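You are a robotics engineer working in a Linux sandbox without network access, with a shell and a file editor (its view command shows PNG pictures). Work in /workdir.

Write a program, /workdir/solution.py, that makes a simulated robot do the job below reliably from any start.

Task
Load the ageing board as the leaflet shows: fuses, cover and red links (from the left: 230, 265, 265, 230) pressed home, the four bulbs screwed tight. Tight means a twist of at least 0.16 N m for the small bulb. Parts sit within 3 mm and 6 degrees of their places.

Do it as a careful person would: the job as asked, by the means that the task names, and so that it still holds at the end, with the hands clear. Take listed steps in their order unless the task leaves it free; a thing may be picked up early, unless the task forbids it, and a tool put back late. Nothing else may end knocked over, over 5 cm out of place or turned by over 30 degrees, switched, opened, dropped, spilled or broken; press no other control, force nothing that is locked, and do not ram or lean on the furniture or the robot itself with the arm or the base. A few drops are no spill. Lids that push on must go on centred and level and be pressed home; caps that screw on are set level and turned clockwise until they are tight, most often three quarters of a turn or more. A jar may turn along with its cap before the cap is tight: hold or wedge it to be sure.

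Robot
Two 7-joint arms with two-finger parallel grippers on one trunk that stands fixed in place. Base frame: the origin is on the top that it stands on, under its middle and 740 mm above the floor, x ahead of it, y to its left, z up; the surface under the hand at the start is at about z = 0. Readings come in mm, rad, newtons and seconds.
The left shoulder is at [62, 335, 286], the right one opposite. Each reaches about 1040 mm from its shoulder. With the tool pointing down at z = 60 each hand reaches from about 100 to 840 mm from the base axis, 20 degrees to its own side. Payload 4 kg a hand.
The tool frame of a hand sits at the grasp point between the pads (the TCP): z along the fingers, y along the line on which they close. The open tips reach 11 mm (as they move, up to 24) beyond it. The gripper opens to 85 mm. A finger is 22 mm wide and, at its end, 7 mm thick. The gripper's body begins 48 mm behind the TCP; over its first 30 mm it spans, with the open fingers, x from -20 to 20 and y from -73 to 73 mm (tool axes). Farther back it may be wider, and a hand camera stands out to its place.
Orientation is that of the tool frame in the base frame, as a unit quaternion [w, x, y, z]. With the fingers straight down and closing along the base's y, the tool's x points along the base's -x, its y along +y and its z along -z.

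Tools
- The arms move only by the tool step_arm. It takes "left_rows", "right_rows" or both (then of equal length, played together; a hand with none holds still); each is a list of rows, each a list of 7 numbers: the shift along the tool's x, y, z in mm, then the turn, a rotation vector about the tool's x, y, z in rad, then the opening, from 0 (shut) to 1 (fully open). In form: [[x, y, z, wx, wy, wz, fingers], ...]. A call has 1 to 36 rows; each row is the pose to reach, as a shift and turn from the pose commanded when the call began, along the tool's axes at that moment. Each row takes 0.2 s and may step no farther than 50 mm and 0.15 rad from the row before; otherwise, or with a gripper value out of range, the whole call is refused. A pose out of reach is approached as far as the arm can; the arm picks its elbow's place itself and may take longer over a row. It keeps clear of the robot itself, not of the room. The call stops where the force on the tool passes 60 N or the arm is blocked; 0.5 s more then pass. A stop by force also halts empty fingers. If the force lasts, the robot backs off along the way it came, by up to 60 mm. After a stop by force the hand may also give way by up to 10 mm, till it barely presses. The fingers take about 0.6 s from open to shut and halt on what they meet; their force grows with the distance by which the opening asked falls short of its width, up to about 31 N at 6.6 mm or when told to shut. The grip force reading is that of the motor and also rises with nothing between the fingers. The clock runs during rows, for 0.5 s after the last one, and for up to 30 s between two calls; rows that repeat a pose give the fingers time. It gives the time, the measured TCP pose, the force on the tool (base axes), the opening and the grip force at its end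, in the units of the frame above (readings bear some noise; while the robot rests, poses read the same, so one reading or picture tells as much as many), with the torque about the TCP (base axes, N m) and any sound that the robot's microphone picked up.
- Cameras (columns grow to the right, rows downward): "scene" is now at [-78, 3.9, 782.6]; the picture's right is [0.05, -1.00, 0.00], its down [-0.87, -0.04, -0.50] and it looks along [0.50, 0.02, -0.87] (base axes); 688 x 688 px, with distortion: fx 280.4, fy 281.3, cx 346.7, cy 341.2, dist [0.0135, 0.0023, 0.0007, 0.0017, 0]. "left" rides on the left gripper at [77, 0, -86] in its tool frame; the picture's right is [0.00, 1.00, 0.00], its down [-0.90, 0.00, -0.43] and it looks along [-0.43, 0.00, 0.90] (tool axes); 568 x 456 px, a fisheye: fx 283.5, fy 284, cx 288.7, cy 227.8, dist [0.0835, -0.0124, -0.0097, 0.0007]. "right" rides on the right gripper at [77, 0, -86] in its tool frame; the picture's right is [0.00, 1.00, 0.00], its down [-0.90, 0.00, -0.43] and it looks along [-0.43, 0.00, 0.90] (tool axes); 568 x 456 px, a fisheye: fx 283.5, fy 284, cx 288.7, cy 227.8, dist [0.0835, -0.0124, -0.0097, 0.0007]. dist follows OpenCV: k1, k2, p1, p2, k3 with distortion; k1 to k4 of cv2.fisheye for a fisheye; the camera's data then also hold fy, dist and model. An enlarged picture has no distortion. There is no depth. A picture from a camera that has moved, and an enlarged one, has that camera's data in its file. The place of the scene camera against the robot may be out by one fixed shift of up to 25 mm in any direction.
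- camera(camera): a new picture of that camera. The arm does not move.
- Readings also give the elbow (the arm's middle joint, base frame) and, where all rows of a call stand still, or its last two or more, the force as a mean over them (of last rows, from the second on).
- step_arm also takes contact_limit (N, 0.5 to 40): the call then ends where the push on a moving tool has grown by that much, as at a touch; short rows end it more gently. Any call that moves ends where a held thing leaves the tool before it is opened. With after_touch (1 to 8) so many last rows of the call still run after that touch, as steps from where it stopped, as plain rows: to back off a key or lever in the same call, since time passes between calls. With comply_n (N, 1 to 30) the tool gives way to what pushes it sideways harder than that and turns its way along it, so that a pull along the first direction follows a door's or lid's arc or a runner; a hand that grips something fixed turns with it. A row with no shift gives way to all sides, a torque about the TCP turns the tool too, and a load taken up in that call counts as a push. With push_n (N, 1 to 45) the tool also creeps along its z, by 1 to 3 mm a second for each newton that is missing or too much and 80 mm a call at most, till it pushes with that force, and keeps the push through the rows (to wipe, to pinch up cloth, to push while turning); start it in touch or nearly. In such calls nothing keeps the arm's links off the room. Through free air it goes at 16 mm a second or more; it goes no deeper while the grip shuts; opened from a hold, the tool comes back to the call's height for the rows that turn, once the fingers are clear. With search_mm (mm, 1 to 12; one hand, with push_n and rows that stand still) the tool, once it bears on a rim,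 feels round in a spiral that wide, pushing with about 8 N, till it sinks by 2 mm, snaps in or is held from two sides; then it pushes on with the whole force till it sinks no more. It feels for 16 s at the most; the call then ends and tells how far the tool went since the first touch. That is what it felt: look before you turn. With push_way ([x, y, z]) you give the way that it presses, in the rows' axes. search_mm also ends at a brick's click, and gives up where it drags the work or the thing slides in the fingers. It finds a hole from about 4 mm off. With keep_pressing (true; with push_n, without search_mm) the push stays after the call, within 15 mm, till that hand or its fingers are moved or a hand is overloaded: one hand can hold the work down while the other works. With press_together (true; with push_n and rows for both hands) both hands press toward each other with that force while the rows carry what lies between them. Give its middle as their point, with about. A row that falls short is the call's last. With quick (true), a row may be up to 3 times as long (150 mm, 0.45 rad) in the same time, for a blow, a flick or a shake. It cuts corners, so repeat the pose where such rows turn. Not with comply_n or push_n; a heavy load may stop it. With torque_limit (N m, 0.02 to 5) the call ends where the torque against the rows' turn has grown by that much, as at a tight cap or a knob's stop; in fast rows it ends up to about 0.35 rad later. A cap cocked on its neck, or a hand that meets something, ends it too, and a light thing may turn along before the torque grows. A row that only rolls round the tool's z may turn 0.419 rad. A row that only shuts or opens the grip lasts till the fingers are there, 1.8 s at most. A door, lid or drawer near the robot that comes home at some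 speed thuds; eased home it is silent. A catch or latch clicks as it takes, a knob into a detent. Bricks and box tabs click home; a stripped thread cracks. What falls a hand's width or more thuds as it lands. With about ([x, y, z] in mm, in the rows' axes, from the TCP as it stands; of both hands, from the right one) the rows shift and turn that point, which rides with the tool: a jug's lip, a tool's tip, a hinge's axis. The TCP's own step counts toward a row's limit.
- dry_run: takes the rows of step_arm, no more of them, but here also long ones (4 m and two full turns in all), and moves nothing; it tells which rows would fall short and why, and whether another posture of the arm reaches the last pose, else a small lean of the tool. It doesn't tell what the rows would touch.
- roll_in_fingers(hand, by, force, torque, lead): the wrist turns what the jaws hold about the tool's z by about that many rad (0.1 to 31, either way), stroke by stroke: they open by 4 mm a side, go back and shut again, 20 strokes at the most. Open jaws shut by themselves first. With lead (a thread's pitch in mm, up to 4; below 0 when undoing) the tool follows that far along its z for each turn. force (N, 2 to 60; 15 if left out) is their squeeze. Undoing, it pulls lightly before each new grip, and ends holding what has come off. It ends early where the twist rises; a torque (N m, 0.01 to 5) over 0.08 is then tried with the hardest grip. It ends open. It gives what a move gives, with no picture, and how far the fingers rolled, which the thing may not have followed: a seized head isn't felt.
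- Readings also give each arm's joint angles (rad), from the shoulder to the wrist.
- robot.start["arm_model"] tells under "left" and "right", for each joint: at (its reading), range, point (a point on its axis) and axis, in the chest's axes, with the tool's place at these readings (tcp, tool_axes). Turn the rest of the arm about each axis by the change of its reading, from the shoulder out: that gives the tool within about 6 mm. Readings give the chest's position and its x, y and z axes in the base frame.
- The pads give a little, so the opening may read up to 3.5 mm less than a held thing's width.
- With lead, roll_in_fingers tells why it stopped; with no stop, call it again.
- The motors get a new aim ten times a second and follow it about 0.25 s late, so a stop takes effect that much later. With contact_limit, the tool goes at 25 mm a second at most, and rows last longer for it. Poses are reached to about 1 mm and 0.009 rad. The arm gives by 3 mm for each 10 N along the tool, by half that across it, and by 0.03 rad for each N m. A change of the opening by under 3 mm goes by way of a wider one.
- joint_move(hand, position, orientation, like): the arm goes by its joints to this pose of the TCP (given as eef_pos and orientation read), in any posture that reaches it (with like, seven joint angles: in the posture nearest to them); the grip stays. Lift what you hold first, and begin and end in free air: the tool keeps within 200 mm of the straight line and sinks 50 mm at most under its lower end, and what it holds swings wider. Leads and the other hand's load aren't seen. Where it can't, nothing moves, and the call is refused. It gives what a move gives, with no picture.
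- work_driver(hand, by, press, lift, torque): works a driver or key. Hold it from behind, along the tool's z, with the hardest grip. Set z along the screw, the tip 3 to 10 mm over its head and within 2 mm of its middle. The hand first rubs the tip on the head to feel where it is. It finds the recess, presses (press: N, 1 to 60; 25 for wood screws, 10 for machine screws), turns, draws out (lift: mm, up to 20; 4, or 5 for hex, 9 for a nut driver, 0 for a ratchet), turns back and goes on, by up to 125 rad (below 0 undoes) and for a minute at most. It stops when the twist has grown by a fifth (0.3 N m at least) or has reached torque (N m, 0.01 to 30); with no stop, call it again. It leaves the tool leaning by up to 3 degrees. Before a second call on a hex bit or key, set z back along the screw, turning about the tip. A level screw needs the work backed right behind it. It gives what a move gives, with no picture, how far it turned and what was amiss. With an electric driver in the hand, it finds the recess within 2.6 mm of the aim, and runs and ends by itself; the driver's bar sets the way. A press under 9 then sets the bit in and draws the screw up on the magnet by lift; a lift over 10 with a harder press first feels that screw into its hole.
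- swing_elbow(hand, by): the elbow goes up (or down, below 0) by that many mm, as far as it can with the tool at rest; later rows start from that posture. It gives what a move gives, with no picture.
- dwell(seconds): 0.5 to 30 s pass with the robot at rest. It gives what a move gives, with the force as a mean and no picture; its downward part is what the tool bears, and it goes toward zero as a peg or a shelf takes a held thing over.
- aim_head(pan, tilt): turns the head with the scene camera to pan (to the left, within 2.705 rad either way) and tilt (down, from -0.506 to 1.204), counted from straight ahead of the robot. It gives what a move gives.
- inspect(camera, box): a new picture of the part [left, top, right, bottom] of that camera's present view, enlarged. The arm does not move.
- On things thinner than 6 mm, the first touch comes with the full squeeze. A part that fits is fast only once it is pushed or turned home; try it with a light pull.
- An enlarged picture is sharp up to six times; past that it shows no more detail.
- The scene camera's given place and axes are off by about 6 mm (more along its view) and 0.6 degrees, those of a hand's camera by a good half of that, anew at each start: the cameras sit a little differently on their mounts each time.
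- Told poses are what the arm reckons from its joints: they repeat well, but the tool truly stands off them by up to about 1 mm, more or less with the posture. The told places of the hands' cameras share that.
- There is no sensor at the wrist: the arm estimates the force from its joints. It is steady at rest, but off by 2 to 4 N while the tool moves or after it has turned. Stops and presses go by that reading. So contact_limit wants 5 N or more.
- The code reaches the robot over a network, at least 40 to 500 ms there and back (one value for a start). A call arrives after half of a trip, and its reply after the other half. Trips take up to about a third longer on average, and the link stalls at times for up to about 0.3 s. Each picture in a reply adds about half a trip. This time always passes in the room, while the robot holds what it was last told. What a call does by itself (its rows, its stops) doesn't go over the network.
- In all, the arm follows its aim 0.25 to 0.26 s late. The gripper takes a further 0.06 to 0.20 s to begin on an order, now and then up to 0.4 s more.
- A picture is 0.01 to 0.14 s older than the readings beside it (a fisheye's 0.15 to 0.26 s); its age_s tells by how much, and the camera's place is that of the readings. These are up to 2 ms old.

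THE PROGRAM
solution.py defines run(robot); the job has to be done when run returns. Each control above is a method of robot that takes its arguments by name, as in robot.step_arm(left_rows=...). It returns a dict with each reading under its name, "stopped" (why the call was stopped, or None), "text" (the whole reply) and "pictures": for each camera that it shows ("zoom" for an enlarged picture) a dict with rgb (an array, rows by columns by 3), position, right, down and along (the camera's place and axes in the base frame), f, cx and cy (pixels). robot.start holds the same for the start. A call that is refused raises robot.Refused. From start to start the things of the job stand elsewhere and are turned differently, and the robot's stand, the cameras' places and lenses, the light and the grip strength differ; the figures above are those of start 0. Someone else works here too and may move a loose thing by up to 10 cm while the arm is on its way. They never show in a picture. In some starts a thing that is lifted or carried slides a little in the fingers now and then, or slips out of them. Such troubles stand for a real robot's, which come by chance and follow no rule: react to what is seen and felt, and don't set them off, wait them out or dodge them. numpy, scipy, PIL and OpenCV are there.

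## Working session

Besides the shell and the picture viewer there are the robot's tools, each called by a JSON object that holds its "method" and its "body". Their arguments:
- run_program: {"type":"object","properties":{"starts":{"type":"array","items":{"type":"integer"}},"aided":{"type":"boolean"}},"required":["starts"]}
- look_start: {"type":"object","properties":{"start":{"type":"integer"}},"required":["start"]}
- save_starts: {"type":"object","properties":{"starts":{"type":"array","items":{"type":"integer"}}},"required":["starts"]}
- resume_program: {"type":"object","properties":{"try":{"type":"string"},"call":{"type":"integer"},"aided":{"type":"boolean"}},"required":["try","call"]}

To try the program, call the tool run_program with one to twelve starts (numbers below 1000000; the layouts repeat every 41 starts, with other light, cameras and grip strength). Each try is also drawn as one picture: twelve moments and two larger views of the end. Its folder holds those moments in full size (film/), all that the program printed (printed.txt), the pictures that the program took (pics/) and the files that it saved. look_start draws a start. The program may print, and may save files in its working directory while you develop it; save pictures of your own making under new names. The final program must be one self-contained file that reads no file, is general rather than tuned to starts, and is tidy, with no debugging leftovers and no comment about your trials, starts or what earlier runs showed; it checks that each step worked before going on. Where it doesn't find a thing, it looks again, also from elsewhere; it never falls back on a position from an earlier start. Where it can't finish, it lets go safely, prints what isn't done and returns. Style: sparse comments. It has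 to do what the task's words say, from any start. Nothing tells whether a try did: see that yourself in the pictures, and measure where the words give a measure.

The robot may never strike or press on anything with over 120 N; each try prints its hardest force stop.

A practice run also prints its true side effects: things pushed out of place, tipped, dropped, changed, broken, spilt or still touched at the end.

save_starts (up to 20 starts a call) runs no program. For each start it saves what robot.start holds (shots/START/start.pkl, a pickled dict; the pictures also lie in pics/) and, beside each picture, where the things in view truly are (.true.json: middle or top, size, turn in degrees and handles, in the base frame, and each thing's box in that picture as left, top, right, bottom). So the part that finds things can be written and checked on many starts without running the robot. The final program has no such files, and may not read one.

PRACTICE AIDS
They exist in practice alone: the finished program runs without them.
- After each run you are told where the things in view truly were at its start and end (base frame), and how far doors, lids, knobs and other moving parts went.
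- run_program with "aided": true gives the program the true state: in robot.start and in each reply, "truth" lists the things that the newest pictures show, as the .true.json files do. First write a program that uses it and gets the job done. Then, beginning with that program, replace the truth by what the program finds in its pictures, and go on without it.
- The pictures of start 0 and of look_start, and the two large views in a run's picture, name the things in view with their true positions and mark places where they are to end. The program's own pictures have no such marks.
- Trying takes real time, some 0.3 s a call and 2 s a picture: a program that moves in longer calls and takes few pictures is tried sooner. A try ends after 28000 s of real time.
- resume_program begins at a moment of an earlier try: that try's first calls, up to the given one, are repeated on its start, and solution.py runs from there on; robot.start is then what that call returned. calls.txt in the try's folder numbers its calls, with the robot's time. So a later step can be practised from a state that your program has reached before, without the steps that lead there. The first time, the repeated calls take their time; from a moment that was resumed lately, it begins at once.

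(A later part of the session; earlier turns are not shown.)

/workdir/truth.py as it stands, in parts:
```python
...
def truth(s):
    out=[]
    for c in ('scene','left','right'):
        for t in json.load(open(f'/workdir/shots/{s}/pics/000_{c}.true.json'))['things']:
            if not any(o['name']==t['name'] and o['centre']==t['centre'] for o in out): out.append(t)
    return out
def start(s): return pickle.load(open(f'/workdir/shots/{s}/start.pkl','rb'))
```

```bash
cd /workdir && cat src/b_models.py src/c_view.py src/d_fit.py
```

```text
# ---------------------------------------------------------------- shapes

# Colour weights that are higher inside an edge than outside it; PALE takes any contrast.
RED, YELLOW, LIGHT, PALE = np.array([[1, -.5, -.5], [.5, .5, -1], [.6, .2, .2], [0, 0, 0]])


def edge(points, along, out, tone, faces, radius=0):
    """Edge samples; they show where just one of the two faces looks at the camera."""
    columns = np.broadcast_arrays(points, along, out, tone, faces[0], faces[1], np.full(3, radius))
    return np.stack(columns, -2).reshape(-1, 7, 3).astype(float)


def line(a, b, count):
    a, b = np.array(a, float), np.array(b, float)
    return a + (np.arange(count)[:, None] + 0.5) / count * (b - a), unit(b - a)


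def compass(count):
    return heading(np.arange(count) * 2 * np.pi / count)


def disc(x, y, z, radius, tone, count=16):
    out = compass(count)
    return edge([x, y, z] + radius * out, np.cross(Z, out), out, tone, (Z, 0 * Z))


def panel(corners, tone, step):
    corners = np.array(corners, float)
    face = unit(np.cross(corners[1] - corners[0], corners[2] - corners[1]))
    sides = [line(a, b, int(norm(b - a) / step) + 2) for a, b in zip(corners, np.roll(corners, -1, 0))]
    return np.vstack([edge(p, t, np.cross(t, face), tone, (face, 0 * Z)) for p, t in sides])


def block_outline(middle, half, radius, tone, step):
    half, axes, edges = np.array(half) - radius, np.eye(3), []
    for k, s, t in itertools.product(range(3), (-1, 1), (-1, 1)):
        a, b = s * axes[k - 1], t * axes[k - 2]
        points, along = line((a + b - axes[k]) * half, (a + b + axes[k]) * half, int(2 * half[k] / step) + 1)
        edges.append(edge(points + middle, along, a + b, tone, (a, b), radius))
    return np.vstack(edges)


def lathe_outline(profile, tone, step, count=24):
    """Outline of a convex body turned about z, from (radius, z) pairs going upward."""
    out, profile = compass(count), np.array(profile, float)
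    rings = [r * out + z * Z for r, z in profile]
    slopes = unit(np.diff(profile, axis=0))
    faces = [dz * out - dr * Z for dr, dz in slopes]
    edges = [edge(ring, np.cross(Z, out), a + b, tone, (a, b)) for ring, a, b in zip(rings[1:], faces, faces[1:])]
    for k, face in enumerate(faces):
        if slopes[k, 1] > 0.3:
            sides = [rotate(turn(Z, s * np.pi / count), face) for s in (-1, 1)]
            n = int(norm(profile[k + 1] - profile[k]) / step) + 1
            points = rings[k] + ((np.arange(n) + 0.5) / n)[:, None, None] * (rings[k + 1] - rings[k])
            edges.append(edge(points, unit(rings[k + 1] - rings[k]), face, tone, sides))
    return np.vstack(edges)


def fuse_outline():
    out = compass(14)
    arcs = [edge(5 * out + 3 * s * Z, np.cross(Z, out), s * Z, RED, (out, 0 * Z)) for s in (-1, 1)]
    sides = [lathe_outline([(5.1, low), (5.1, high)], tone, 2.5)
             for low, high, tone in ((-18, -3.5, PALE), (-2.5, 2.5, RED), (3.5, 18, PALE))]
    return np.vstack(arcs + sides)


# The rig's frame: on the bench under the middle of the fuse strip, y along it toward channel 1.
CHANNELS = (120, 40, -40, -120)
VOLTS = (230, 265, 265, 230)
BAR_X, SOCKET_X = -58, 62
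CUPS = [(-5 + a, 280 + b) for a in (-42, 42) for b in (-40, 40)]
BOARD, STRIP = box(-88, 98, -170, 170, 0, 30), box(-15.25, 15.25, -149.4, 149.4, 30, 35)
BAR, TRAY, PLATE = box(-66, -50, -147, 147, 30, 46), box(-90, 100, -348, -212, 0, 6), box(-68, 58, 219, 341, 0, 6)
BENCH = box(-360, 440, -2000, 490, -50, 0)
RIG = [BENCH, BOARD, STRIP, BAR, TRAY, PLATE, box(-12, 12, -192, 192, 0, 2), box(98, 124, -129, -117, 0, 20),
       *[post(0, y, 4.5, 0, 4.5) for y in (-184, 184)],
       *[post(SOCKET_X, y, r, 30, z) for y in CHANNELS for r, z in ((20, 61), (23, 36))],
       *[box(x - 1.3, x + 1.3, y + d - 3.5, y + d + 3.5, 35, 50.7) for y in CHANNELS for d in (-14.5, 14.5) for x in (-7, 7)],
       *[box(-4, 4, y + d - 1, y + d + 1, 35, 46) for y in CHANNELS for d in (-21, 21)],
       *[box(x - 8, x + 8, -329, -231, 6, 21) for x in (-70, -20)],
       *[box(x + a, x + b, y - 3, y + 3, 6, z) for x in (33, 77) for y in (-330, -302, -258, -230)
         for a, b, z in ((-8.5, -5.7, 17.5), (-5.7, 5.7, 15), (5.7, 8.5, 17.5))],
       *[post(x, y, 19.5, 6, 30) for x, y in CUPS]]
SURROUNDS = [box(160, 325, -1300, -420, 0, 100), box(440, 600, -2000, 2000, 0, 1500), post(280, -920, 190, 60, 440),
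             solid(shift([375, -750, 265]) @ turn(Y, 18.4 * DEG), [22, 415, 165]), box(300, 420, -420, -365, 0, 130)]
RIG_OUTLINE = np.vstack([
    *[disc(BAR_X, y + d, 46, 2.3, -LIGHT, 8) for y in CHANNELS for d in (-19, 0, 19)],
    *[disc(x, y + d, 21, 2.4, -LIGHT, 8) for x in (-70, -20) for y in (-312, -248) for d in (-9.5, 9.5)],
    *[disc(SOCKET_X, y, 61, 15.6, YELLOW - LIGHT / 2, 20) for y in CHANNELS],
    *[block_outline(pos(s[:16].reshape(4, 4)), s[16:19], r, tone, 20)
      for s, r, tone in ((BOARD, 1.5, LIGHT), (STRIP, 0.5, -LIGHT), (BAR, 0, -LIGHT), (TRAY, 0.5, LIGHT))]])

LEAFLET = [solid(shift([-21, 0, 132]) @ turn(Y, 29.6 * DEG), [4, 213, 155]), box(-60, 98, -213, 213, 0, 60),
           box(0, 98, -213, 213, 0, 170)]
LEAFLET_OUTLINE = panel([(-96, 210, 1), (-96, -210, 1), (54, -210, 264), (54, 210, 264)], LIGHT, 45)

MAST = [post(0, 0, 58, 0, 110), box(-60, 88, -32, 32, 60, 140), rod(100 * Z, 760 * Z - 110 * X, 28)]


def tip_reach(gap):
    """How far the fingertips reach beyond the TCP at an opening."""
    return np.sqrt(57.5 ** 2 - (gap / 2 - 5.5) ** 2) - 33.4


def pads(gap):
    tip, y = tip_reach(gap), gap / 2
    return [box(-x, x, s * y, s * (y + 7), tip - 38, tip - back) for s in (-1, 1) for x, back in ((11, 0),)]


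def knuckles(gap):
    tip, y = tip_reach(gap), gap / 2
    steps = ((8, 7, 13, 10, 38), (14, 4, 21, 34, 58))
    return [box(-x, x, s * (y + y0), s * (y + y1), tip - z1, tip - z0) for s in (-1, 1) for x, y0, y1, z0, z1 in steps]


HAND = [box(-20, 20, -73, 73, -95, -40), post(0, 0, 45, -150, -62), box(30, 97, -18, 18, -125, -68),
        box(30, 78, -48, 48, -200, -145), post(0, 0, 50, -360, -150)]


# ---------------------------------------------------------------- pictures

def told_pose(picture):
    u, _, v = np.linalg.svd(np.array([picture["right"], picture["down"], picture["along"]]).T)
    return frame(u @ v, picture["position"])


class View:
    """A picture with the pose of its camera and the solids of the robot that may hide things."""

    def __init__(self, picture, pose, gains=(1, 1, 1), screens=()):
        self.picture, self.pose, self.gains, self.screens = picture, pose, np.float32(gains), screens
        self.focal = np.array([picture["f"], picture.get("fy", picture["f"])])
        self.middle = np.array([picture["cx"], picture["cy"]])
        self.size = np.array(picture["rgb"].shape[1::-1])
        self.rgb = cv2.GaussianBlur(picture["rgb"].astype(np.float32), (0, 0), 0.8) * self.gains

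    @property
    def eye(self):
        return pos(self.pose)

    def project(self, points):
        q = (points - self.eye) @ self.pose[:3, :3]
        xy = q[..., :2] / np.maximum(q[..., 2:], 1e-3)
        model, k = self.picture.get("model"), self.picture.get("dist")
        if model == "fisheye":
            r = np.maximum(norm(xy), 1e-9)
            t = np.minimum(np.arctan(r), 1.35)
            xy = xy * (t * np.polyval([k[3], k[2], k[1], k[0], 1], t * t) / r)[..., None]
        elif model:
            rr = dot(xy, xy)[..., None]
            skew = np.array([k[3], k[2]])
            xy = xy * (np.polyval([k[4], k[1], k[0], 1], np.minimum(rr, 4)) + 2 * dot(xy, skew)[..., None]) + rr * skew
        return xy * self.focal + self.middle

    def ray(self, pixels):
        xy = ((np.reshape(pixels, (-1, 1, 2)) - self.middle) / self.focal).astype(float)
        model, k = self.picture.get("model"), np.array(self.picture.get("dist", 0), float)
        if model == "fisheye":
            xy = cv2.fisheye.undistortPoints(xy, np.eye(3), k)
        elif model:
            xy = cv2.undistortPoints(xy, np.eye(3), k)
        rays = unit(rotate(self.pose, np.c_[xy[:, 0], np.ones(len(xy))]))
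        return rays.reshape(np.shape(pixels)[:-1] + (3,))

    def at_height(self, pixels, z):
        ray = self.ray(pixels)
        return self.eye + ray * ((z - self.eye[2]) / np.minimum(ray[..., 2], -1e-3))[..., None]

    def frames(self, points):
        uv = self.project(points)
        inside = ((uv > 2) & (uv < self.size - 3)).all(-1)
        return inside & (dot(unit(points - self.eye), self.pose[:3, 2]) > 0.53)

    def sees(self, points, solids):
        seen = self.frames(points)
        seen[seen] = ~hidden(points[seen], self.eye, [*solids, *self.screens])
        return seen

    def grain(self, point):
        """Size of a pixel at a point, in mm."""
        across = unit(np.cross(point - self.eye, self.pose[:3, 1]))
        return 1 / max(norm(self.project(point + across) - self.project(point)), 1e-3)

    def colours(self, points):
        uv = np.clip(self.project(points), -9, 9999).astype(np.float32).reshape(-1, 2)
        padded = np.resize(uv, (len(uv) // 512 + 1, 512, 2))
        found = cv2.remap(self.rgb, padded, None, cv2.INTER_LINEAR, borderMode=cv2.BORDER_REPLICATE)
        return found.reshape(-1, 3)[:len(uv)].reshape(np.shape(points))


def redness(c):
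    other = np.maximum(c[..., 1], c[..., 2])
    return ramp((c[..., 0] - other) / (c[..., 0] + other + 10), 0.08, 0.22) * (1 - yellowness(c))


def yellowness(c):
    return ramp((c[..., 1] - c[..., 2]) / (c[..., 0] + 20), 0.15, 0.3) * (c[..., 0] > c[..., 1])


def paleness(c):
    return ramp(c.min(-1) / (c.max(-1) + 1), 0.66, 0.78) * ramp(c.min(-1), 35, 60)


def contrast(inner, outer, tone):
    step = inner - outer
    return np.where(tone.any(-1), dot(step, tone), norm(step)) / (inner.mean(-1) + outer.mean(-1) + 30) * 2


def outline(edges, poses, eye):
    """The edge samples that show from an eye: pose index, point, tangent, outward normal and tone."""
    sight = unit(apply(inv(poses), eye)[:, None] - edges[:, 0])
    painted = 0.25 * ~edges[:, 5].any(1)
    index, sample = np.nonzero((dot(sight, edges[:, 4]) > painted) != (dot(sight, edges[:, 5]) > 0))
    point, along, out, tone, _, _, radius = edges[sample].transpose(1, 0, 2)
    normal = unit(np.cross(along, sight[index, sample]))
    normal *= np.sign(dot(normal, out))[:, None]
    turned = np.stack([point + radius * normal, along, normal], 1) @ poses[index, :3, :3].transpose(0, 2, 1)
    return index, turned[:, 0] + pos(poses)[index], turned[:, 1], turned[:, 2], tone


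def likeness(edges, poses, views, width):
    """For each pose, how well the pictures show that outline, from 0 to 1."""
    total = np.zeros(len(poses))
    for view, first in itertools.product(views, range(0, len(poses), 1000)):
        some = poses[first:first + 1000]
        index, point, _, normal, tone = outline(edges, some, view.eye)
        normal *= max(width, 1.2 * view.grain(pos(some[0])))
        inner, outer = view.colours(point - normal), view.colours(point + normal)
        kind = np.select([(tone == RED).all(1), (tone == YELLOW).all(1)], [redness(inner), yellowness(inner)], paleness(inner))
        score = kind * np.sqrt(ramp(contrast(inner, outer, tone), 0.04, 0.5))
        total[first:first + 1000] += np.bincount(index, score, len(some)) / (np.bincount(index, None, len(some)) + 1e-9)
    return total / max(len(views), 1)


def match(edges, pose, view, reach, solids):
    """Finds edges near an outline. Gives model points, the planes through the camera on which they
    were seen, and a weight that is 0 where no edge was found."""
    _, point, along, normal, tone = outline(edges, pose[None], view.eye)
    seen = view.sees(point + normal, solids)
    if not seen.any():
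        return np.zeros((0, 3)), np.zeros((0, 3)), np.zeros(0)
    point, along, normal, tone = point[seen], along[seen], normal[seen], tone[seen]
    grain = view.grain(point.mean(0))
    reach = max(reach, 2.5 * grain)
    offsets, step = np.linspace(-reach, reach, 25, retstep=True)
    spots, half = point[:, None] + offsets[:, None] * normal[:, None], max(step, 0.8 * grain) * normal[:, None]
    inner, outer = view.colours(spots - half), view.colours(spots + half)
    rise = contrast(inner, outer, tone[:, None])
    slope = rise * (inner.mean(-1) + outer.mean(-1) + 30)
    peak = (slope[:, 1:-1] >= slope[:, :-2]) & (slope[:, 1:-1] > slope[:, 2:])
    merit = peak * np.sqrt(ramp(rise[:, 1:-1], 0.04, 0.5))
    k, rows = (merit * (1 - 0.5 * (offsets[1:-1] / reach) ** 2)).argmax(1), np.arange(len(point))
    a, b, c = (slope[rows, k + d] for d in range(3))
    offset = offsets[k + 1] + step * np.clip((a - c) / np.minimum(2 * (a - 2 * b + c), -1e-9), -0.5, 0.5)
    plane = unit(np.cross(along, point + offset[:, None] * normal - view.eye))
    return apply(inv(pose), point), plane @ view.pose[:3, :3], np.minimum(2 * merit[rows, k], 1)


def misfit(matches, pose, cameras):
    return np.concatenate([dot(apply(inv(camera) @ pose, points), planes) for (points, planes, _), camera in zip(matches, cameras)])


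def adjust(errors, weight, noise, spread, start):
    """Robust least squares; spread is each unknown's expected size, 0 where it is fixed."""
    spread = np.array(spread, float)
    free = np.flatnonzero(spread)
    now, steps = errors(start), np.diag(spread)[free]
    slopes = np.stack([(errors(start + 1e-4 * s) - now) * 1e4 for s in steps], 1)
    change = np.zeros(len(free))
    for slack in (8, 5, 3, 2, 1.5, 1, 1):
        w = weight / noise ** 2 / (1 + ((now + slopes @ change) / (slack * noise)) ** 2) ** 1.5
        change = np.linalg.solve(slopes.T * w @ slopes + np.eye(len(free)), -slopes.T @ (w * now) - start[free] / spread[free])
    return start + change @ steps


def fit(edges, guess, views, reaches, spread, solids, axes=None):
    """Moves a pose till its outline lies on the pictures' edges, free along and about the given axes
    as far as spread says. Gives the pose and, per view, the share of the outline that agrees."""
    pivot = frame(np.eye(3) if axes is None else axes[:3, :3], pos(guess))
    cameras, change = [view.pose for view in views], np.zeros(6)

    def moved(v):
        return pivot @ twist(v) @ inv(pivot) @ guess

    for reach in reaches:
        matches = [match(edges, moved(change), view, reach, solids) for view in views]
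        grains = [view.grain(apply(guess, m[0].mean(0))) if len(m[0]) else 1 for view, m in zip(views, matches)]
        counts = [len(m[0]) for m in matches]
        noise, weight = np.repeat(0.15 + 0.5 * np.array(grains), counts), np.concatenate([m[2] for m in matches])
        change = adjust(lambda v: misfit(matches, moved(v), cameras), weight, noise, spread, change)
    agree = (abs(misfit(matches, moved(change), cameras)) < 2 * noise) * (weight > 0)
    return moved(change), np.array([a.mean() if len(a) > 7 else np.nan for a in np.split(agree, np.cumsum(counts)[:-1])])


def plan_view(view, pose, xs, ys, z):
    points = apply(pose, np.stack(np.meshgrid(xs, ys, z, indexing="ij"), -1).reshape(-1, 3))
    return view.colours(points).reshape(len(xs), len(ys), 3)


def find_rig(view, yaws, around, span, step=5):
    """Correlates a plan of the rig with the picture. Gives the score and the rig's pose."""
    xs, ys = np.arange(-110, 121, step), np.arange(-365, 211, step)
    points = np.stack(np.meshgrid(xs, ys, 0, indexing="ij"), -1)[:, :, 0]
    plan = np.zeros(points.shape[:2], np.float32)
    sockets = [[post(SOCKET_X, y, radius, 0, 60) for y in CHANNELS] for radius in (22, 14)]
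    for solids, z, shade in (([BOARD, TRAY], 3, 0.5), ([STRIP, BAR], 33, 0), (sockets[0], 3, 1), (sockets[1], 3, 0.3)):
        plan[distance(points + z * Z, solids) < 0] = shade
    plan, ticks, best = cv2.GaussianBlur(plan, (0, 0), 1), np.arange(-span, span, step), (-1, None)
    for yaw in yaws:
        pose = shift([around[0], around[1], 0]) @ turn(Z, yaw)
        red = cv2.GaussianBlur(plan_view(view, pose, ticks, ticks, 38)[..., 0], (0, 0), 1)
        _, score, _, (j, i) = cv2.minMaxLoc(cv2.matchTemplate(red, plan, cv2.TM_CCOEFF_NORMED))
        if score > best[0]:
            best = score, pose @ shift([ticks[i] - xs[0], ticks[j] - ys[0], 0])
    return best


def find_leaflet(view, rig, solids):
    x, y, yaw = np.mgrid[150:420:12, -400:400:16, -30:31:4].reshape(3, -1)
    poses = rig @ shift(np.c_[x, y, 0 * x]) @ turn(Z, yaw * DEG)
    guess = poses[likeness(LEAFLET_OUTLINE, poses, [view], 10).argmax()]
    return fit(LEAFLET_OUTLINE, guess, [view], (16, 10, 6), (20, 20, 0, 0, 0, 0.1), solids)
```

```bash
cd /workdir && cat dev/lib0.py truth.py show.py mont.py dev/t1.py; ls dev runs* tries* 2>/dev/null | head -50
```

```text
import numpy as np, pickle, time
from scipy.spatial.transform import Rotation as Rot
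def q2R(q): return Rot.from_quat([q[1],q[2],q[3],q[0]]).as_matrix()
def R2q(R):
    q=Rot.from_matrix(R).as_quat(); return [float(q[3]),*map(float,q[:3])]
def rv(v): return Rot.from_rotvec(v).as_matrix()
DOWN=np.diag([-1.,1,-1])
def Rz(d): return rv([0,0,np.radians(d)])
def Ry(d): return rv([0,np.radians(d),0])
def Rx(d): return rv([np.radians(d),0,0])
class Dev:
    def __init__(s,robot):
        s.r=robot; s.st=dict(robot.start); s.g={'left':1.,'right':1.}; s.log=[]; s.cmd={}
        for h in s.g: s.sync(h)
    def pose(s,h): return np.array(s.st[h+'_eef_pos']), q2R(s.st[h+'_orientation'])
    def sync(s,h): s.cmd[h]=s.pose(h)
    def call(s,name,**k):
        t=time.time(); r=getattr(s.r,name)(**k); s.st.update({a:b for a,b in r.items() if a!='pictures'})
        s.log.append(dict(name=name,args=k,r=r,st={a:b for a,b in s.st.items() if a!='pictures'},dt=time.time()-t,cmd=dict(s.cmd))); return r
    def move(s,h,p=None,R=None,g=None,step=45,turn=.14,hold=0,**k):
        p0,R0=s.cmd[h]; p=p0 if p is None else np.array(p,float); R=R0 if R is None else R
        if g is not None: s.g[h]=g
        d=R0.T@(p-p0); w=Rot.from_matrix(R0.T@R).as_rotvec()
        n=int(max(1,np.ceil(np.linalg.norm(d)/step),np.ceil(np.linalg.norm(w)/turn)))
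        if n+hold>36:
            s.move(h,p0+R0@d/2,R0@rv(w/2),g,step,turn,**k); return s.move(h,p,R,g,step,turn,hold,**k)
        rows=[[*map(float,d*i/n),*map(float,w*i/n),s.g[h]] for i in list(range(1,n+1))+[n]*hold]
        s.cmd[h]=(p,R)
        r=s.call('step_arm',**{h+'_rows':rows},**k)
        extra={a:b for a,b in r.items() if not a.startswith(('left_','right_','chest','head','left joints','right joints')) and a not in('text','truth','pictures','time_s','stopped')}
        if r['stopped'] or extra: print('STOP',r['stopped'],extra)
        pm,Rm=s.pose(h)
        if r['stopped'] or np.linalg.norm(pm-p)>3: s.sync(h)
        if k or g==0: print(len(s.log),k,'p',pm.tolist(),'F',r[h+'_contact_force'],'gap',r[h+'_finger_gap'],r[h+'_grip_force'])
        return r
    def look(s,h,target,dist,yaw,tilt):
        # camera looks at target; tilt = lean of the view from the vertical toward the tool's heading
        R=Rz(yaw)@Ry(-(tilt-25.5))@DOWN
        al=R@np.array([-.4305,0,.9026]); c=np.array(target)-al*dist
        return s.move(h,c-R@np.array([77,0,-86.]),R,hold=1)
    def zoom(s,h,half,cx=284,cy=228): return s.call('inspect',camera=h,box=[int(cx-half),int(cy-half),int(cx+half),int(cy+half)])
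    def pic(s,h): return s.call('camera',camera=h)
    def save(s):
        pickle.dump(s.log,open('out.pkl','wb'))
def wrap(a): return (a+np.pi)%(2*np.pi)-np.pi
def polar(h,p,R):
    B=np.array([60,330 if h=='left' else -330,0]); W=p-309.5*R[:,2]-B; az=np.arctan2(W[1],W[0])
    Q=rv([0,0,-az])@R; z=Q[:,2]; ax=np.cross([0,0,-1],z); t=ax/max(np.linalg.norm(ax),1e-9)*np.arccos(np.clip(-z[2],-1,1))
    Y=rv(-t)@Q; return np.array([az,np.hypot(W[0],W[1]),p[2],t[0],t[1],np.arctan2(Y[1,0],Y[0,0])])
def unpolar(h,c):
    B=np.array([60,330 if h=='left' else -330,0]); R=rv([0,0,c[0]])@rv([c[3],c[4],0])@rv([0,0,c[5]+np.pi])@DOWN
    p=B+[c[1]*np.cos(c[0]),c[1]*np.sin(c[0]),0]+309.5*R[:,2]; p[2]=c[2]; return p,R
def follow(s,h,poses,hold=0,quiet=False,**k):
    poses=poses+[poses[-1]]*hold
    while poses:
        part,poses=poses[:36],poses[36:]; p0,R0=s.cmd[h]
        rows=[[*map(float,R0.T@(p-p0)),*map(float,Rot.from_matrix(R0.T@R).as_rotvec()),s.g[h]] for p,R in part]
        r=s.call('step_arm',**{h+'_rows':rows},**k); p,R=s.cmd[h]=part[-1]
        extra={a:b for a,b in r.items() if not a.startswith(('left_','right_','chest','head','left joints','right joints')) and a not in('text','truth','pictures','time_s','stopped')}
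        if r['stopped'] or extra: print('STOP',r['stopped'],extra)
        pm,Rm=s.pose(h)
        if r['stopped'] or np.linalg.norm(pm-p)>3: s.sync(h); break
    if not quiet: print(len(s.log),h[0],'pol',np.round(polar(h,pm,Rm),2).tolist(),'q',r[h+'_joint angles'],'ez',r[h+'_elbow'][2])
def travel(s,h,p,R,**k):
    a=polar(h,*s.cmd[h]); b=polar(h,np.array(p,float),R); j7=s.st[h+'_joint angles'][6]*(-1 if h=='left' else 1)
    a[5]=j7+wrap(a[5]-j7)
    for n in range(1,200):
        P=[unpolar(h,a+(b-a)*i/n) for i in range(n+1)]
        if all(np.linalg.norm(u[0]-v[0])<48 and Rot.from_matrix(u[1].T@v[1]).magnitude()<.145 for u,v in zip(P,P[1:])): break
    follow(s,h,P[1:],hold=1,**k)
def view(d,h,target,dist,yaw,tilt,half):
    R=Rz(yaw)@Ry(-(tilt-15.5))@DOWN
    al=R@np.array([-np.sin(np.radians(15.5)),0,np.cos(np.radians(15.5))]); c=np.array(target)-al*dist
    travel(d,h,c-R@np.array([77,0,-86.]),R)
    d.zoom(h,half,287,178)
import json, pickle, numpy as np
def truth(s):
    out=[]
    for c in ('scene','left','right'):
        for t in json.load(open(f'/workdir/shots/{s}/pics/000_{c}.true.json'))['things']:
            if not any(o['name']==t['name'] and o['centre']==t['centre'] for o in out): out.append(t)
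    return out
def start(s): return pickle.load(open(f'/workdir/shots/{s}/start.pkl','rb'))
import sys,pickle,glob,cv2
from mont import mont
def load(run): return pickle.load(open(sorted(glob.glob(f'/workdir/runs/{int(run):03d}_*'))[0]+'/out.pkl','rb'))
def pic(L,n): return list(L[n-1]['r']['pictures'].values())[0]
if __name__=='__main__':
    L=load(sys.argv[1]); ims=[]
    for n in sys.argv[4:]:
        im=pic(L,int(n))['rgb'][:,:,::-1].copy(); cv2.putText(im,n,(5,20),0,.7,(0,255,255),2); ims.append(im)
    mont(ims,int(sys.argv[2]),'/workdir/v/a.png',int(sys.argv[3]))
import sys, cv2, numpy as np
def mont(ims, cols, out=None, h=None):
    if h: ims=[cv2.resize(i,(int(i.shape[1]*h/i.shape[0]),h),interpolation=cv2.INTER_AREA if h<i.shape[0] else cv2.INTER_CUBIC) for i in ims]
    H=max(i.shape[0] for i in ims); W=max(i.shape[1] for i in ims)
    rows=(len(ims)+cols-1)//cols
    M=np.zeros((H*rows,W*cols,3),np.uint8)
    for k,i in enumerate(ims):
        if i.ndim==2: i=cv2.cvtColor(i,cv2.COLOR_GRAY2BGR)
        M[k//cols*H:k//cols*H+i.shape[0],k%cols*W:k%cols*W+i.shape[1]]=i
    if out: cv2.imwrite(out,M)
    return M
if __name__=='__main__':
    mont([cv2.imread(f) for f in sys.argv[4:]],int(sys.argv[2]),sys.argv[1],int(sys.argv[3]))
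import sys,time; sys.path[:0]=['/workdir']
from sol import *; from truth import *
np.set_printoptions(suppress=True,precision=2,linewidth=200)
for s in range(0,41,3):
    p=start(s)['pictures']['scene']; v=View(p,told_pose(p)); t=time.time()
    sc,rig=find_rig(v,np.arange(0,360,4)*DEG,(300,200),850); t1=time.time()
    r2,a=fit(RIG_OUTLINE,rig,[v],(10,6),(20,20,0,0,0,.1),placed(rig,RIG)); t2=time.time()
    lf,b=find_leaflet(v,r2,[]); T=[t for t in truth(s) if 'leaflet' in t['name']]
    print(s,round(sc,2),pos(rig)[:2],pos(r2)[:2].round(),round(turn_of(r2)[2]/DEG,1),a,'|',(pos(lf)-T[0]['centre'])[:2].round() if T else '',round(turn_of(lf)[2]/DEG-90-T[0]['yaw']) if T else '',b,round(t1-t,1),round(t2-t1,2),round(time.time()-t2,1))
dev:
geo0.py
lib0.py
m1.py
m2.py
m3.py
m4.py
m5.py
m6.py
m7.py
t1.py

runs:
004_start2
005_start2
006_start2
006_start43
007_start2
008_start2
```

```bash
cd /workdir && python3 -c "
from truth import *
import json
T=truth(2)
for t in T: print(json.dumps(t)[:330])
s=start(2)
print(s.keys())
print(s['arm_model'])
print({k:v for k,v in s['pictures']['left'].items() if k!='rgb'})
print({k:v for k,v in s['pictures']['scene'].items() if k!='rgb'})
" | cut -c1-2500; cat dev/m6.py; cat dev/m7.py
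```

```text
{"name": "cartridge fuse", "centre": [288.0, -156.0, 10.0], "size": [38.0, 10.0, 10.0], "yaw": 5.0, "tilt": 43, "foot_top_z": [-2.0, 21.0], "box": [403, 357, 406, 370]}
{"name": "cartridge fuse", "centre": [325.0, -259.0, 11.0], "size": [38.0, 10.0, 10.0], "yaw": -6.0, "tilt": 0, "foot_top_z": [6.0, 16.0], "box": [436, 348, 439, 361]}
{"name": "cartridge fuse", "centre": [427.0, -132.0, 5.0], "size": [38.0, 10.0, 10.0], "yaw": -128.0, "tilt": 128, "foot_top_z": [-2.0, 12.0], "box": [389, 320, 400, 329]}
{"name": "cartridge fuse", "centre": [433.0, -293.0, 5.0], "size": [38.0, 10.0, 10.0], "yaw": 131.0, "tilt": 175, "foot_top_z": [0.0, 11.0], "box": [439, 322, 450, 330]}
{"name": "red link plug", "centre": [149.0, -222.0, 19.0], "size": [30.0, 13.0, 38.0], "yaw": 15.0, "tilt": 0, "foot_top_z": [0.0, 38.0], "box": [426, 402, 436, 416]}
{"name": "red link plug", "centre": [444.0, -271.0, 19.0], "size": [30.0, 13.0, 38.0], "yaw": -30.0, "tilt": 0, "foot_top_z": [0.0, 38.0], "box": [435, 313, 444, 326]}
{"name": "red link plug", "centre": [414.0, 17.0, 19.0], "size": [30.0, 13.0, 38.0], "yaw": 47.0, "tilt": 0, "foot_top_z": [0.0, 38.0], "box": [344, 316, 354, 326]}
{"name": "red link plug", "centre": [133.0, -149.0, 19.0], "size": [30.0, 13.0, 38.0], "yaw": -173.0, "tilt": 0, "foot_top_z": [0.0, 38.0], "box": [401, 407, 408, 421]}
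{"name": "small bulb", "centre": [272.0, 410.0, 23.0], "size": [45.0, 45.0, 85.0], "yaw": 180.0, "tilt": 90, "foot_top_z": [-9.0, 55.0], "box": [197, 344, 228, 360]}
{"name": "small bulb", "centre": [62.0, 138.0, 43.0], "size": [45.0, 45.0, 85.0], "yaw": -2.0, "tilt": 0, "foot_top_z": [0.0, 85.0], "box": [280, 419, 301, 440]}
{"name": "small bulb", "centre": [378.0, 361.0, 43.0], "size": [45.0, 45.0, 85.0], "yaw": -21.0, "tilt": 0, "foot_top_z": [0.0, 85.0], "box": [226, 308, 245, 330]}
{"name": "small bulb", "centre": [332.0, 260.0, 49.0], "size": [45.0, 45.0, 85.0], "yaw": 60.0, "tilt": 0, "foot_top_z": [6.0, 91.0], "box": [255, 322, 273, 342]}
{"name": "clear fuse cover", "centre": [461.0, 439.0, 20.0], "size": [306.0, 38.0, 40.0], "yaw": -1.0, "tilt": 0, "foot_top_z": [0.0, 40.0], "box": [201, 267, 242, 346]}
{"name": "ageing leaflet", "centre": [605.0, -41.0, 133.0], "size": [420.0, 193.0, 265.0], "yaw": -94.0, "tilt": 0, "foot_top_z": [0.0, 265.0], "box": [306, 197, 451, 310]}
dict_keys(['stopped', 'text', 'time_s', 'left_eef_pos', 'left_orientation', 'left_contact_force', 'left_torque', 'left_finger_gap', 'left_grip_force', 'left_joint angles', 'left_elbow', 'right_eef_pos', 'right_orientation', 'right_contact_force', 'right_torque', 'right_finger_gap', 'right_grip_force', 'right_joint angles', 'right_elbow', 'chest position', 'chest axes', 'head pan, tilt', 'pictures', 'arm_model'])
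{'left': {'at': [-0.04782, 0.25918, -0.5695, 1.57743, 0.14155, 1.34617, 2.60229], 'range': [[-3.05433, 3.05433], [-2.19911, 2.19911], [-3.05433, 3.05433], [0.03491, 2.53073], [-3.05433, 3.05433], [-2.04204, 2.04204], [-3.05433, 3.05433]], 'point': [[60.0, 330.0, -128.3], [59.7, 335.4, 0.0], [113.3, 344.3, 203.4], [164.1, 341.4, 407.6], [335.5, 231.7, 362.2], [424.1, 178.6, 338.7], [424.0, 178.3, 171.2]], 'axis': [[0.0, 0.0, -1.0], [-0.0479, 0.9989, 0.0], [0.2559, 0.0123, 0.9666], [0.4803, 0.8662, -0.1382], [0.8372, -0.4997, -0.2222], [0.5124, 0.8588, -0.0006], [0.0002, -0.0008, -1.0]], 'slides': [False, False, False, False, False, False, False], 'tcp': [424.1, 178.2, 29.2], 'tool_axes': [[-1.0, -0.0013, -0.0002], [-0.0013, 1.0, -0.0008], [0.0002, -0.0008, -1.0]]}, 'right': {'at': [-0.41137, 0.55467, -1.10602, 1.40918, 0.49271, 1.47341, 2.46301], 'range': [[-3.05433, 3.05433], [-2.19911, 2.19911], [-3.05433, 3.05433], [0.03491, 2.53073], [-3.05433, 3.05433], [-2.04204, 2.04204], [-3.05433, 3.05433]], 'point': [[60.0, -330.0, -128.3], [57.9, -334.9, 0.0], [156.9, -385.1, 178.9], [255.1, -424.8, 360.7], [413.4, -290.1, 343.7], [495.4, -223.9, 333.5], [495.4, -223.6, 166.0]], 'axis': [[0.0, 0.0, 1.0], [0.3999, 0.9165, 0.0], [-0.4827, 0.2106, -0.8501], [-0.5173, 0.7147, 0.4708], [-0.7752, -0.6244, 0.0962], [-0.6273, 0.7788, 0.0], [-0.0008, -0.0006, 1.0]], 'slides': [False, False, False, False, False, False, False], 'tcp': [495.5, -223.5, 24.0], 'tool_axes': [[-1.0, 0.0005, -0.0008], [0.0005, 1.0, 0.0006], [0.0008, 0.0006, -1.0]]}}
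{'position': array([347.7, 178.5, 401.7]), 'right': array([-0.0022,  1.    , -0.0014]), 'down': array([0.9028, 0.0026, 0.4302]), 'along': array([ 4.302e-01, -3.000e-04, -9.028e-01]), 'f': 283.5, 'cx': 288.7, 'cy': 227.8, 'fy': 284.0, 'dist': array([ 0.0835, -0.0124, -0.0097,  0.0007]), 'model': 'fisheye', 'age_s': 0.211}
{'position': array([-79.2,   5.9, 781.6]), 'right': array([ 0.0734, -0.9973,  0.    ]), 'down': array([-0.8697, -0.064 , -0.4895]), 'along': array([ 0.4881,  0.0359, -0.872 ]), 'f': 281.8, 'cx': 346.7, 'cy': 341.2, 'fy': 282.7, 'dist': array([0.0135, 0.0023, 0.0007, 0.0017, 0.    ]), 'model': 'radial', 'age_s': 0.045}
from geo0 import *
from scipy.spatial import ConvexHull
L=load(6); W={n:V(L,n) for n in range(3,35,2)}; WR={n:V(L,n) for n in range(36,47,2)}
for v in WR.values(): v.set(np.array([-2.48,-2.61,1.31,-8.02,-7.16,0.34,-0.51,0]),1)
def holes(p): 
    c,s=np.cos(p[3]/1000),np.sin(p[3]/1000)
    t=np.array([(k-1.5)*80+j*19 for k in range(4) for j in(-1,0,1)])
    return np.stack([p[0]-s*t,p[1]+c*t,0*t+p[2]],1)
p=np.array([235.6,19.5,46.3,0]);x=np.zeros(8)
for told in (1,1,1):
    obs=[(v,i,hole(v,P,6.5)) for v in list(W.values())[:4] for i,P in enumerate(holes(p))]; obs=[o for o in obs if o[2] is not None]
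    def res(y):
        for v in W.values(): v.set(y[4:],told)
        H=holes(y[:4]); return np.concatenate([v.proj(H[i])-o[0] for v,i,o in obs]+[y[10:]*10])
    r=least_squares(res,np.r_[p,x],loss='soft_l1',f_scale=.5); p,x=r.x[:4],r.x[4:]
print(len(obs),p,x,np.median(abs(r.fun)))
O=np.array([p[0]+58,p[1],0])
vs=[W[n] for n in (11,13,15)]
r=efit(vs,lambda p:rect(*p,n=40),[228,352,240,360,6],reach=(10,5,3,2));print('plate',r,r[0][:4]-O[[0,0,1,1]])
S=lambda p:cat([circ((p[0]+a,p[1]+b,p[2]),p[3]) for a,b in((-42,40),(42,40),(-42,-40))])
print('cup outer',efit(vs+[W[17],W[25]],S,[290,300,30,18.5],reach=(7,5,3,2)),O); print('cup inner',efit(vs+[W[17],W[25]],S,[290,300,30,14.5],far=False))
def contour(v,kind,P):
    I=v.rgb.astype(np.float32); c=(I[...,0]-I[...,1])/(I[...,0]+I[...,1]+10) if kind=='r' else (I[...,0]-I[...,2])/(I[...,0]+I[...,2]+10)
    c=cv2.resize(c,None,fx=3,fy=3); cs,_=cv2.findContours((c>(.15 if kind=='r' else .3)).astype(np.uint8),0,1); u=v.proj(P)*3
    c=max(cs,key=lambda c:cv2.pointPolygonTest(c,tuple(map(float,u)),True)); return (c[::6,0]+.5)/3-.5
def boxfit(vs,kind,p):
    rays=[(v.c,np.array([v.ray(u) for u in contour(v,kind,p[:3])])) for v in vs]
    def res(p):
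        out=[];R=Rz(p[3])
        for c,d in rays:
            t=np.linalg.norm(p[:3]-c)+np.linspace(-35,35,281); q=abs((c+d[:,None]*t[:,None]-p[:3])@R)-(p[4:7]/2-p[7])
            out.append((np.linalg.norm(np.maximum(q,0),axis=2)+np.minimum(q.max(2),0)).min(1)-p[7])
        return np.concatenate(out)
    r=least_squares(res,p,loss='soft_l1',f_scale=.1); return r.x,np.median(abs(r.fun))
print('link',boxfit([WR[n] for n in (36,38,40,42)],'r',np.array([444,-271,26,-30,30,13,24,1.5])))
print('handle',boxfit([W[n] for n in (21,23,27,29)],'y',np.array([461,439,33,-1,44,10,14,1.5])))
v=W[19]; k=568/480
print('bulb',[ (v.onz(((a-480)*k,b*k),22.5)[:2]-[272,410]).round(1).tolist() for a,b in [(573,236),(575,205),(580,175),(592,159),(612,151),(692,151),(719,150),(760,163),(799,180),(803,189),(872,188),(884,205),(897,224),(898,236),(692,321),(799,293)]])
v=WR[44]; I=v.rgb.astype(float); u=v.proj([325,-259,11.1]+np.arange(-21,21.1,1)[:,None]*(Rz(-6)@[1,0,0])); print('fuse',[ (int(I[int(b),int(a),0]),int(I[int(b),int(a),2])) for a,b in u])
print('pins',[WR[40].onz(((a-960)*k,(b-480)*k),1) for a,b in[(1153,556),(1307,556)]],WR[40].onz(((1137-960)*k,(600-480)*k),8)-WR[40].onz(((1167-960)*k,(600-480)*k),8))
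print('cover',[(W[19].onz(((a-480)*k,b*k),26)).round(1) for a,b in[(541,97),(692,97)]], [W[29].onz(((a-480)*k,(b-480)*k),0).round(1) for a,b in[(636,560),(651,560),(860,560),(877,560)]])
import sys; sys.path[:0]=['/workdir']
exec(open('/workdir/src/a_core.py').read()+open('/workdir/src/c_view.py').read())
from show import *; from truth import *
L=load(8)
a=pic(L,19)['rgb'][120:560,300:688,::-1]; b=start(14)['pictures']['scene']['rgb'][200:640,300:688,::-1]
mont([cv2.resize(i,None,fx=2,fy=2,interpolation=cv2.INTER_CUBIC) for i in (a,b)],2,'/workdir/v/a.png')
np.set_printoptions(suppress=True,precision=0,linewidth=200)
pa=pic(L,19); pb=start(14)['pictures']['scene']
A=View(pa,shift([-295,-20,0])@told_pose(pa)); B=View(pb,told_pose(pb))
ua=lambda u,v:np.array([u/2+300,v/2+120])-.25; ub=lambda u,v:np.array([(u-776)/2+300,v/2+200])-.25
o=B.at_height(ub(993,492),6)-[-89.5,-347.5,6]; print('board14',o); B.pose=shift(-o)@B.pose
o=A.at_height(ua(330,549),6)-[-89.5,-347.5,6]; print(o); A.pose=shift(-o)@A.pose
def tri(obs):
    M=[np.eye(3)-np.outer(d,d) for d in (v.ray(np.array(u,float)) for v,u in obs)]
    return np.linalg.solve(sum(M),sum(m@v.eye for m,(v,u) in zip(M,obs)))
for n,a,b in [('sign tl',(397,46),(1349,133)),('sign bl',(321,283),(1193,318)),('blue back l',(366,294),(1240,360)),('blue front l',(381,370),(1176,412)),('blue front r',(480,374),(1274,492)),('beige front r',(626,384),(1475,661)),('beige back r',(591,304),(1531,572))]:
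    print(n,tri([(A,ua(*a)),(B,ub(*b))]))
print('blue foot',A.at_height(ua(353,403),0),B.at_height(ub(1150,445),0),'table back',A.at_height(ua(310,283),0),'front',A.at_height(ua(400,765),0),'left',B.at_height(ub(790,172),0),'sign foot',A.at_height(ua(324,310),0), 'leads',A.at_height(ua(403,525),0),A.at_height(ua(435,472),0),B.at_height(ub(1072,548),0))
def hv(n): p=pic(L,n); return View(p,told_pose(p))
k=456/500; V13,V15,V17=hv(13),hv(15),hv(17); A.pose=shift([295,20,0])@A.pose
u13=lambda u,v:np.array([u,v-500])*k; u15=lambda u,v:np.array([u-622,v-500])*k; u17=lambda u,v:np.array([u-1244,v-500])*k
Lf=inv(shift([605,-41,0])@turn(Z,-4*DEG))
print('leaflet',apply(Lf,A.at_height(ua(259,379),0)),apply(Lf,A.at_height(ua(11,353),0)),apply(Lf,tri([(A,ua(304,182)),(V13,u13(97,851))])),apply(Lf,V13.at_height(u13(128,604),0)),apply(Lf,V13.at_height(u13(293,573),0)))
print('sphere',tri([(A,ua(745,232)),(V17,u17(1566,902))])-[295,20,0])
print('mast plate',tri([(A,ua(116,611)),(V15,u15(935,790))]),tri([(A,ua(71,609)),(V15,u15(902,765))]),'foot',A.at_height(ua(47,682),20),A.at_height(ua(131,686),20),V15.at_height(u15(940,711),0))
B.pose=told_pose(pb)
for z in(60,100,140): print(z,B.at_height(ub(1050,700),z),B.at_height(ub(1091,752),z),B.at_height(ub(1008,778),z))
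print('base',A.at_height(ua(311,655),0),V15.at_height(u15(1115,622),0),V17.at_height(u17(1330,610),0))
```

```bash
cd /workdir && python3 mont.py v/a.png 3 620 shots/{0,2,6,14,20,36}/pics/000_scene.png
```

```text
(no output)
```

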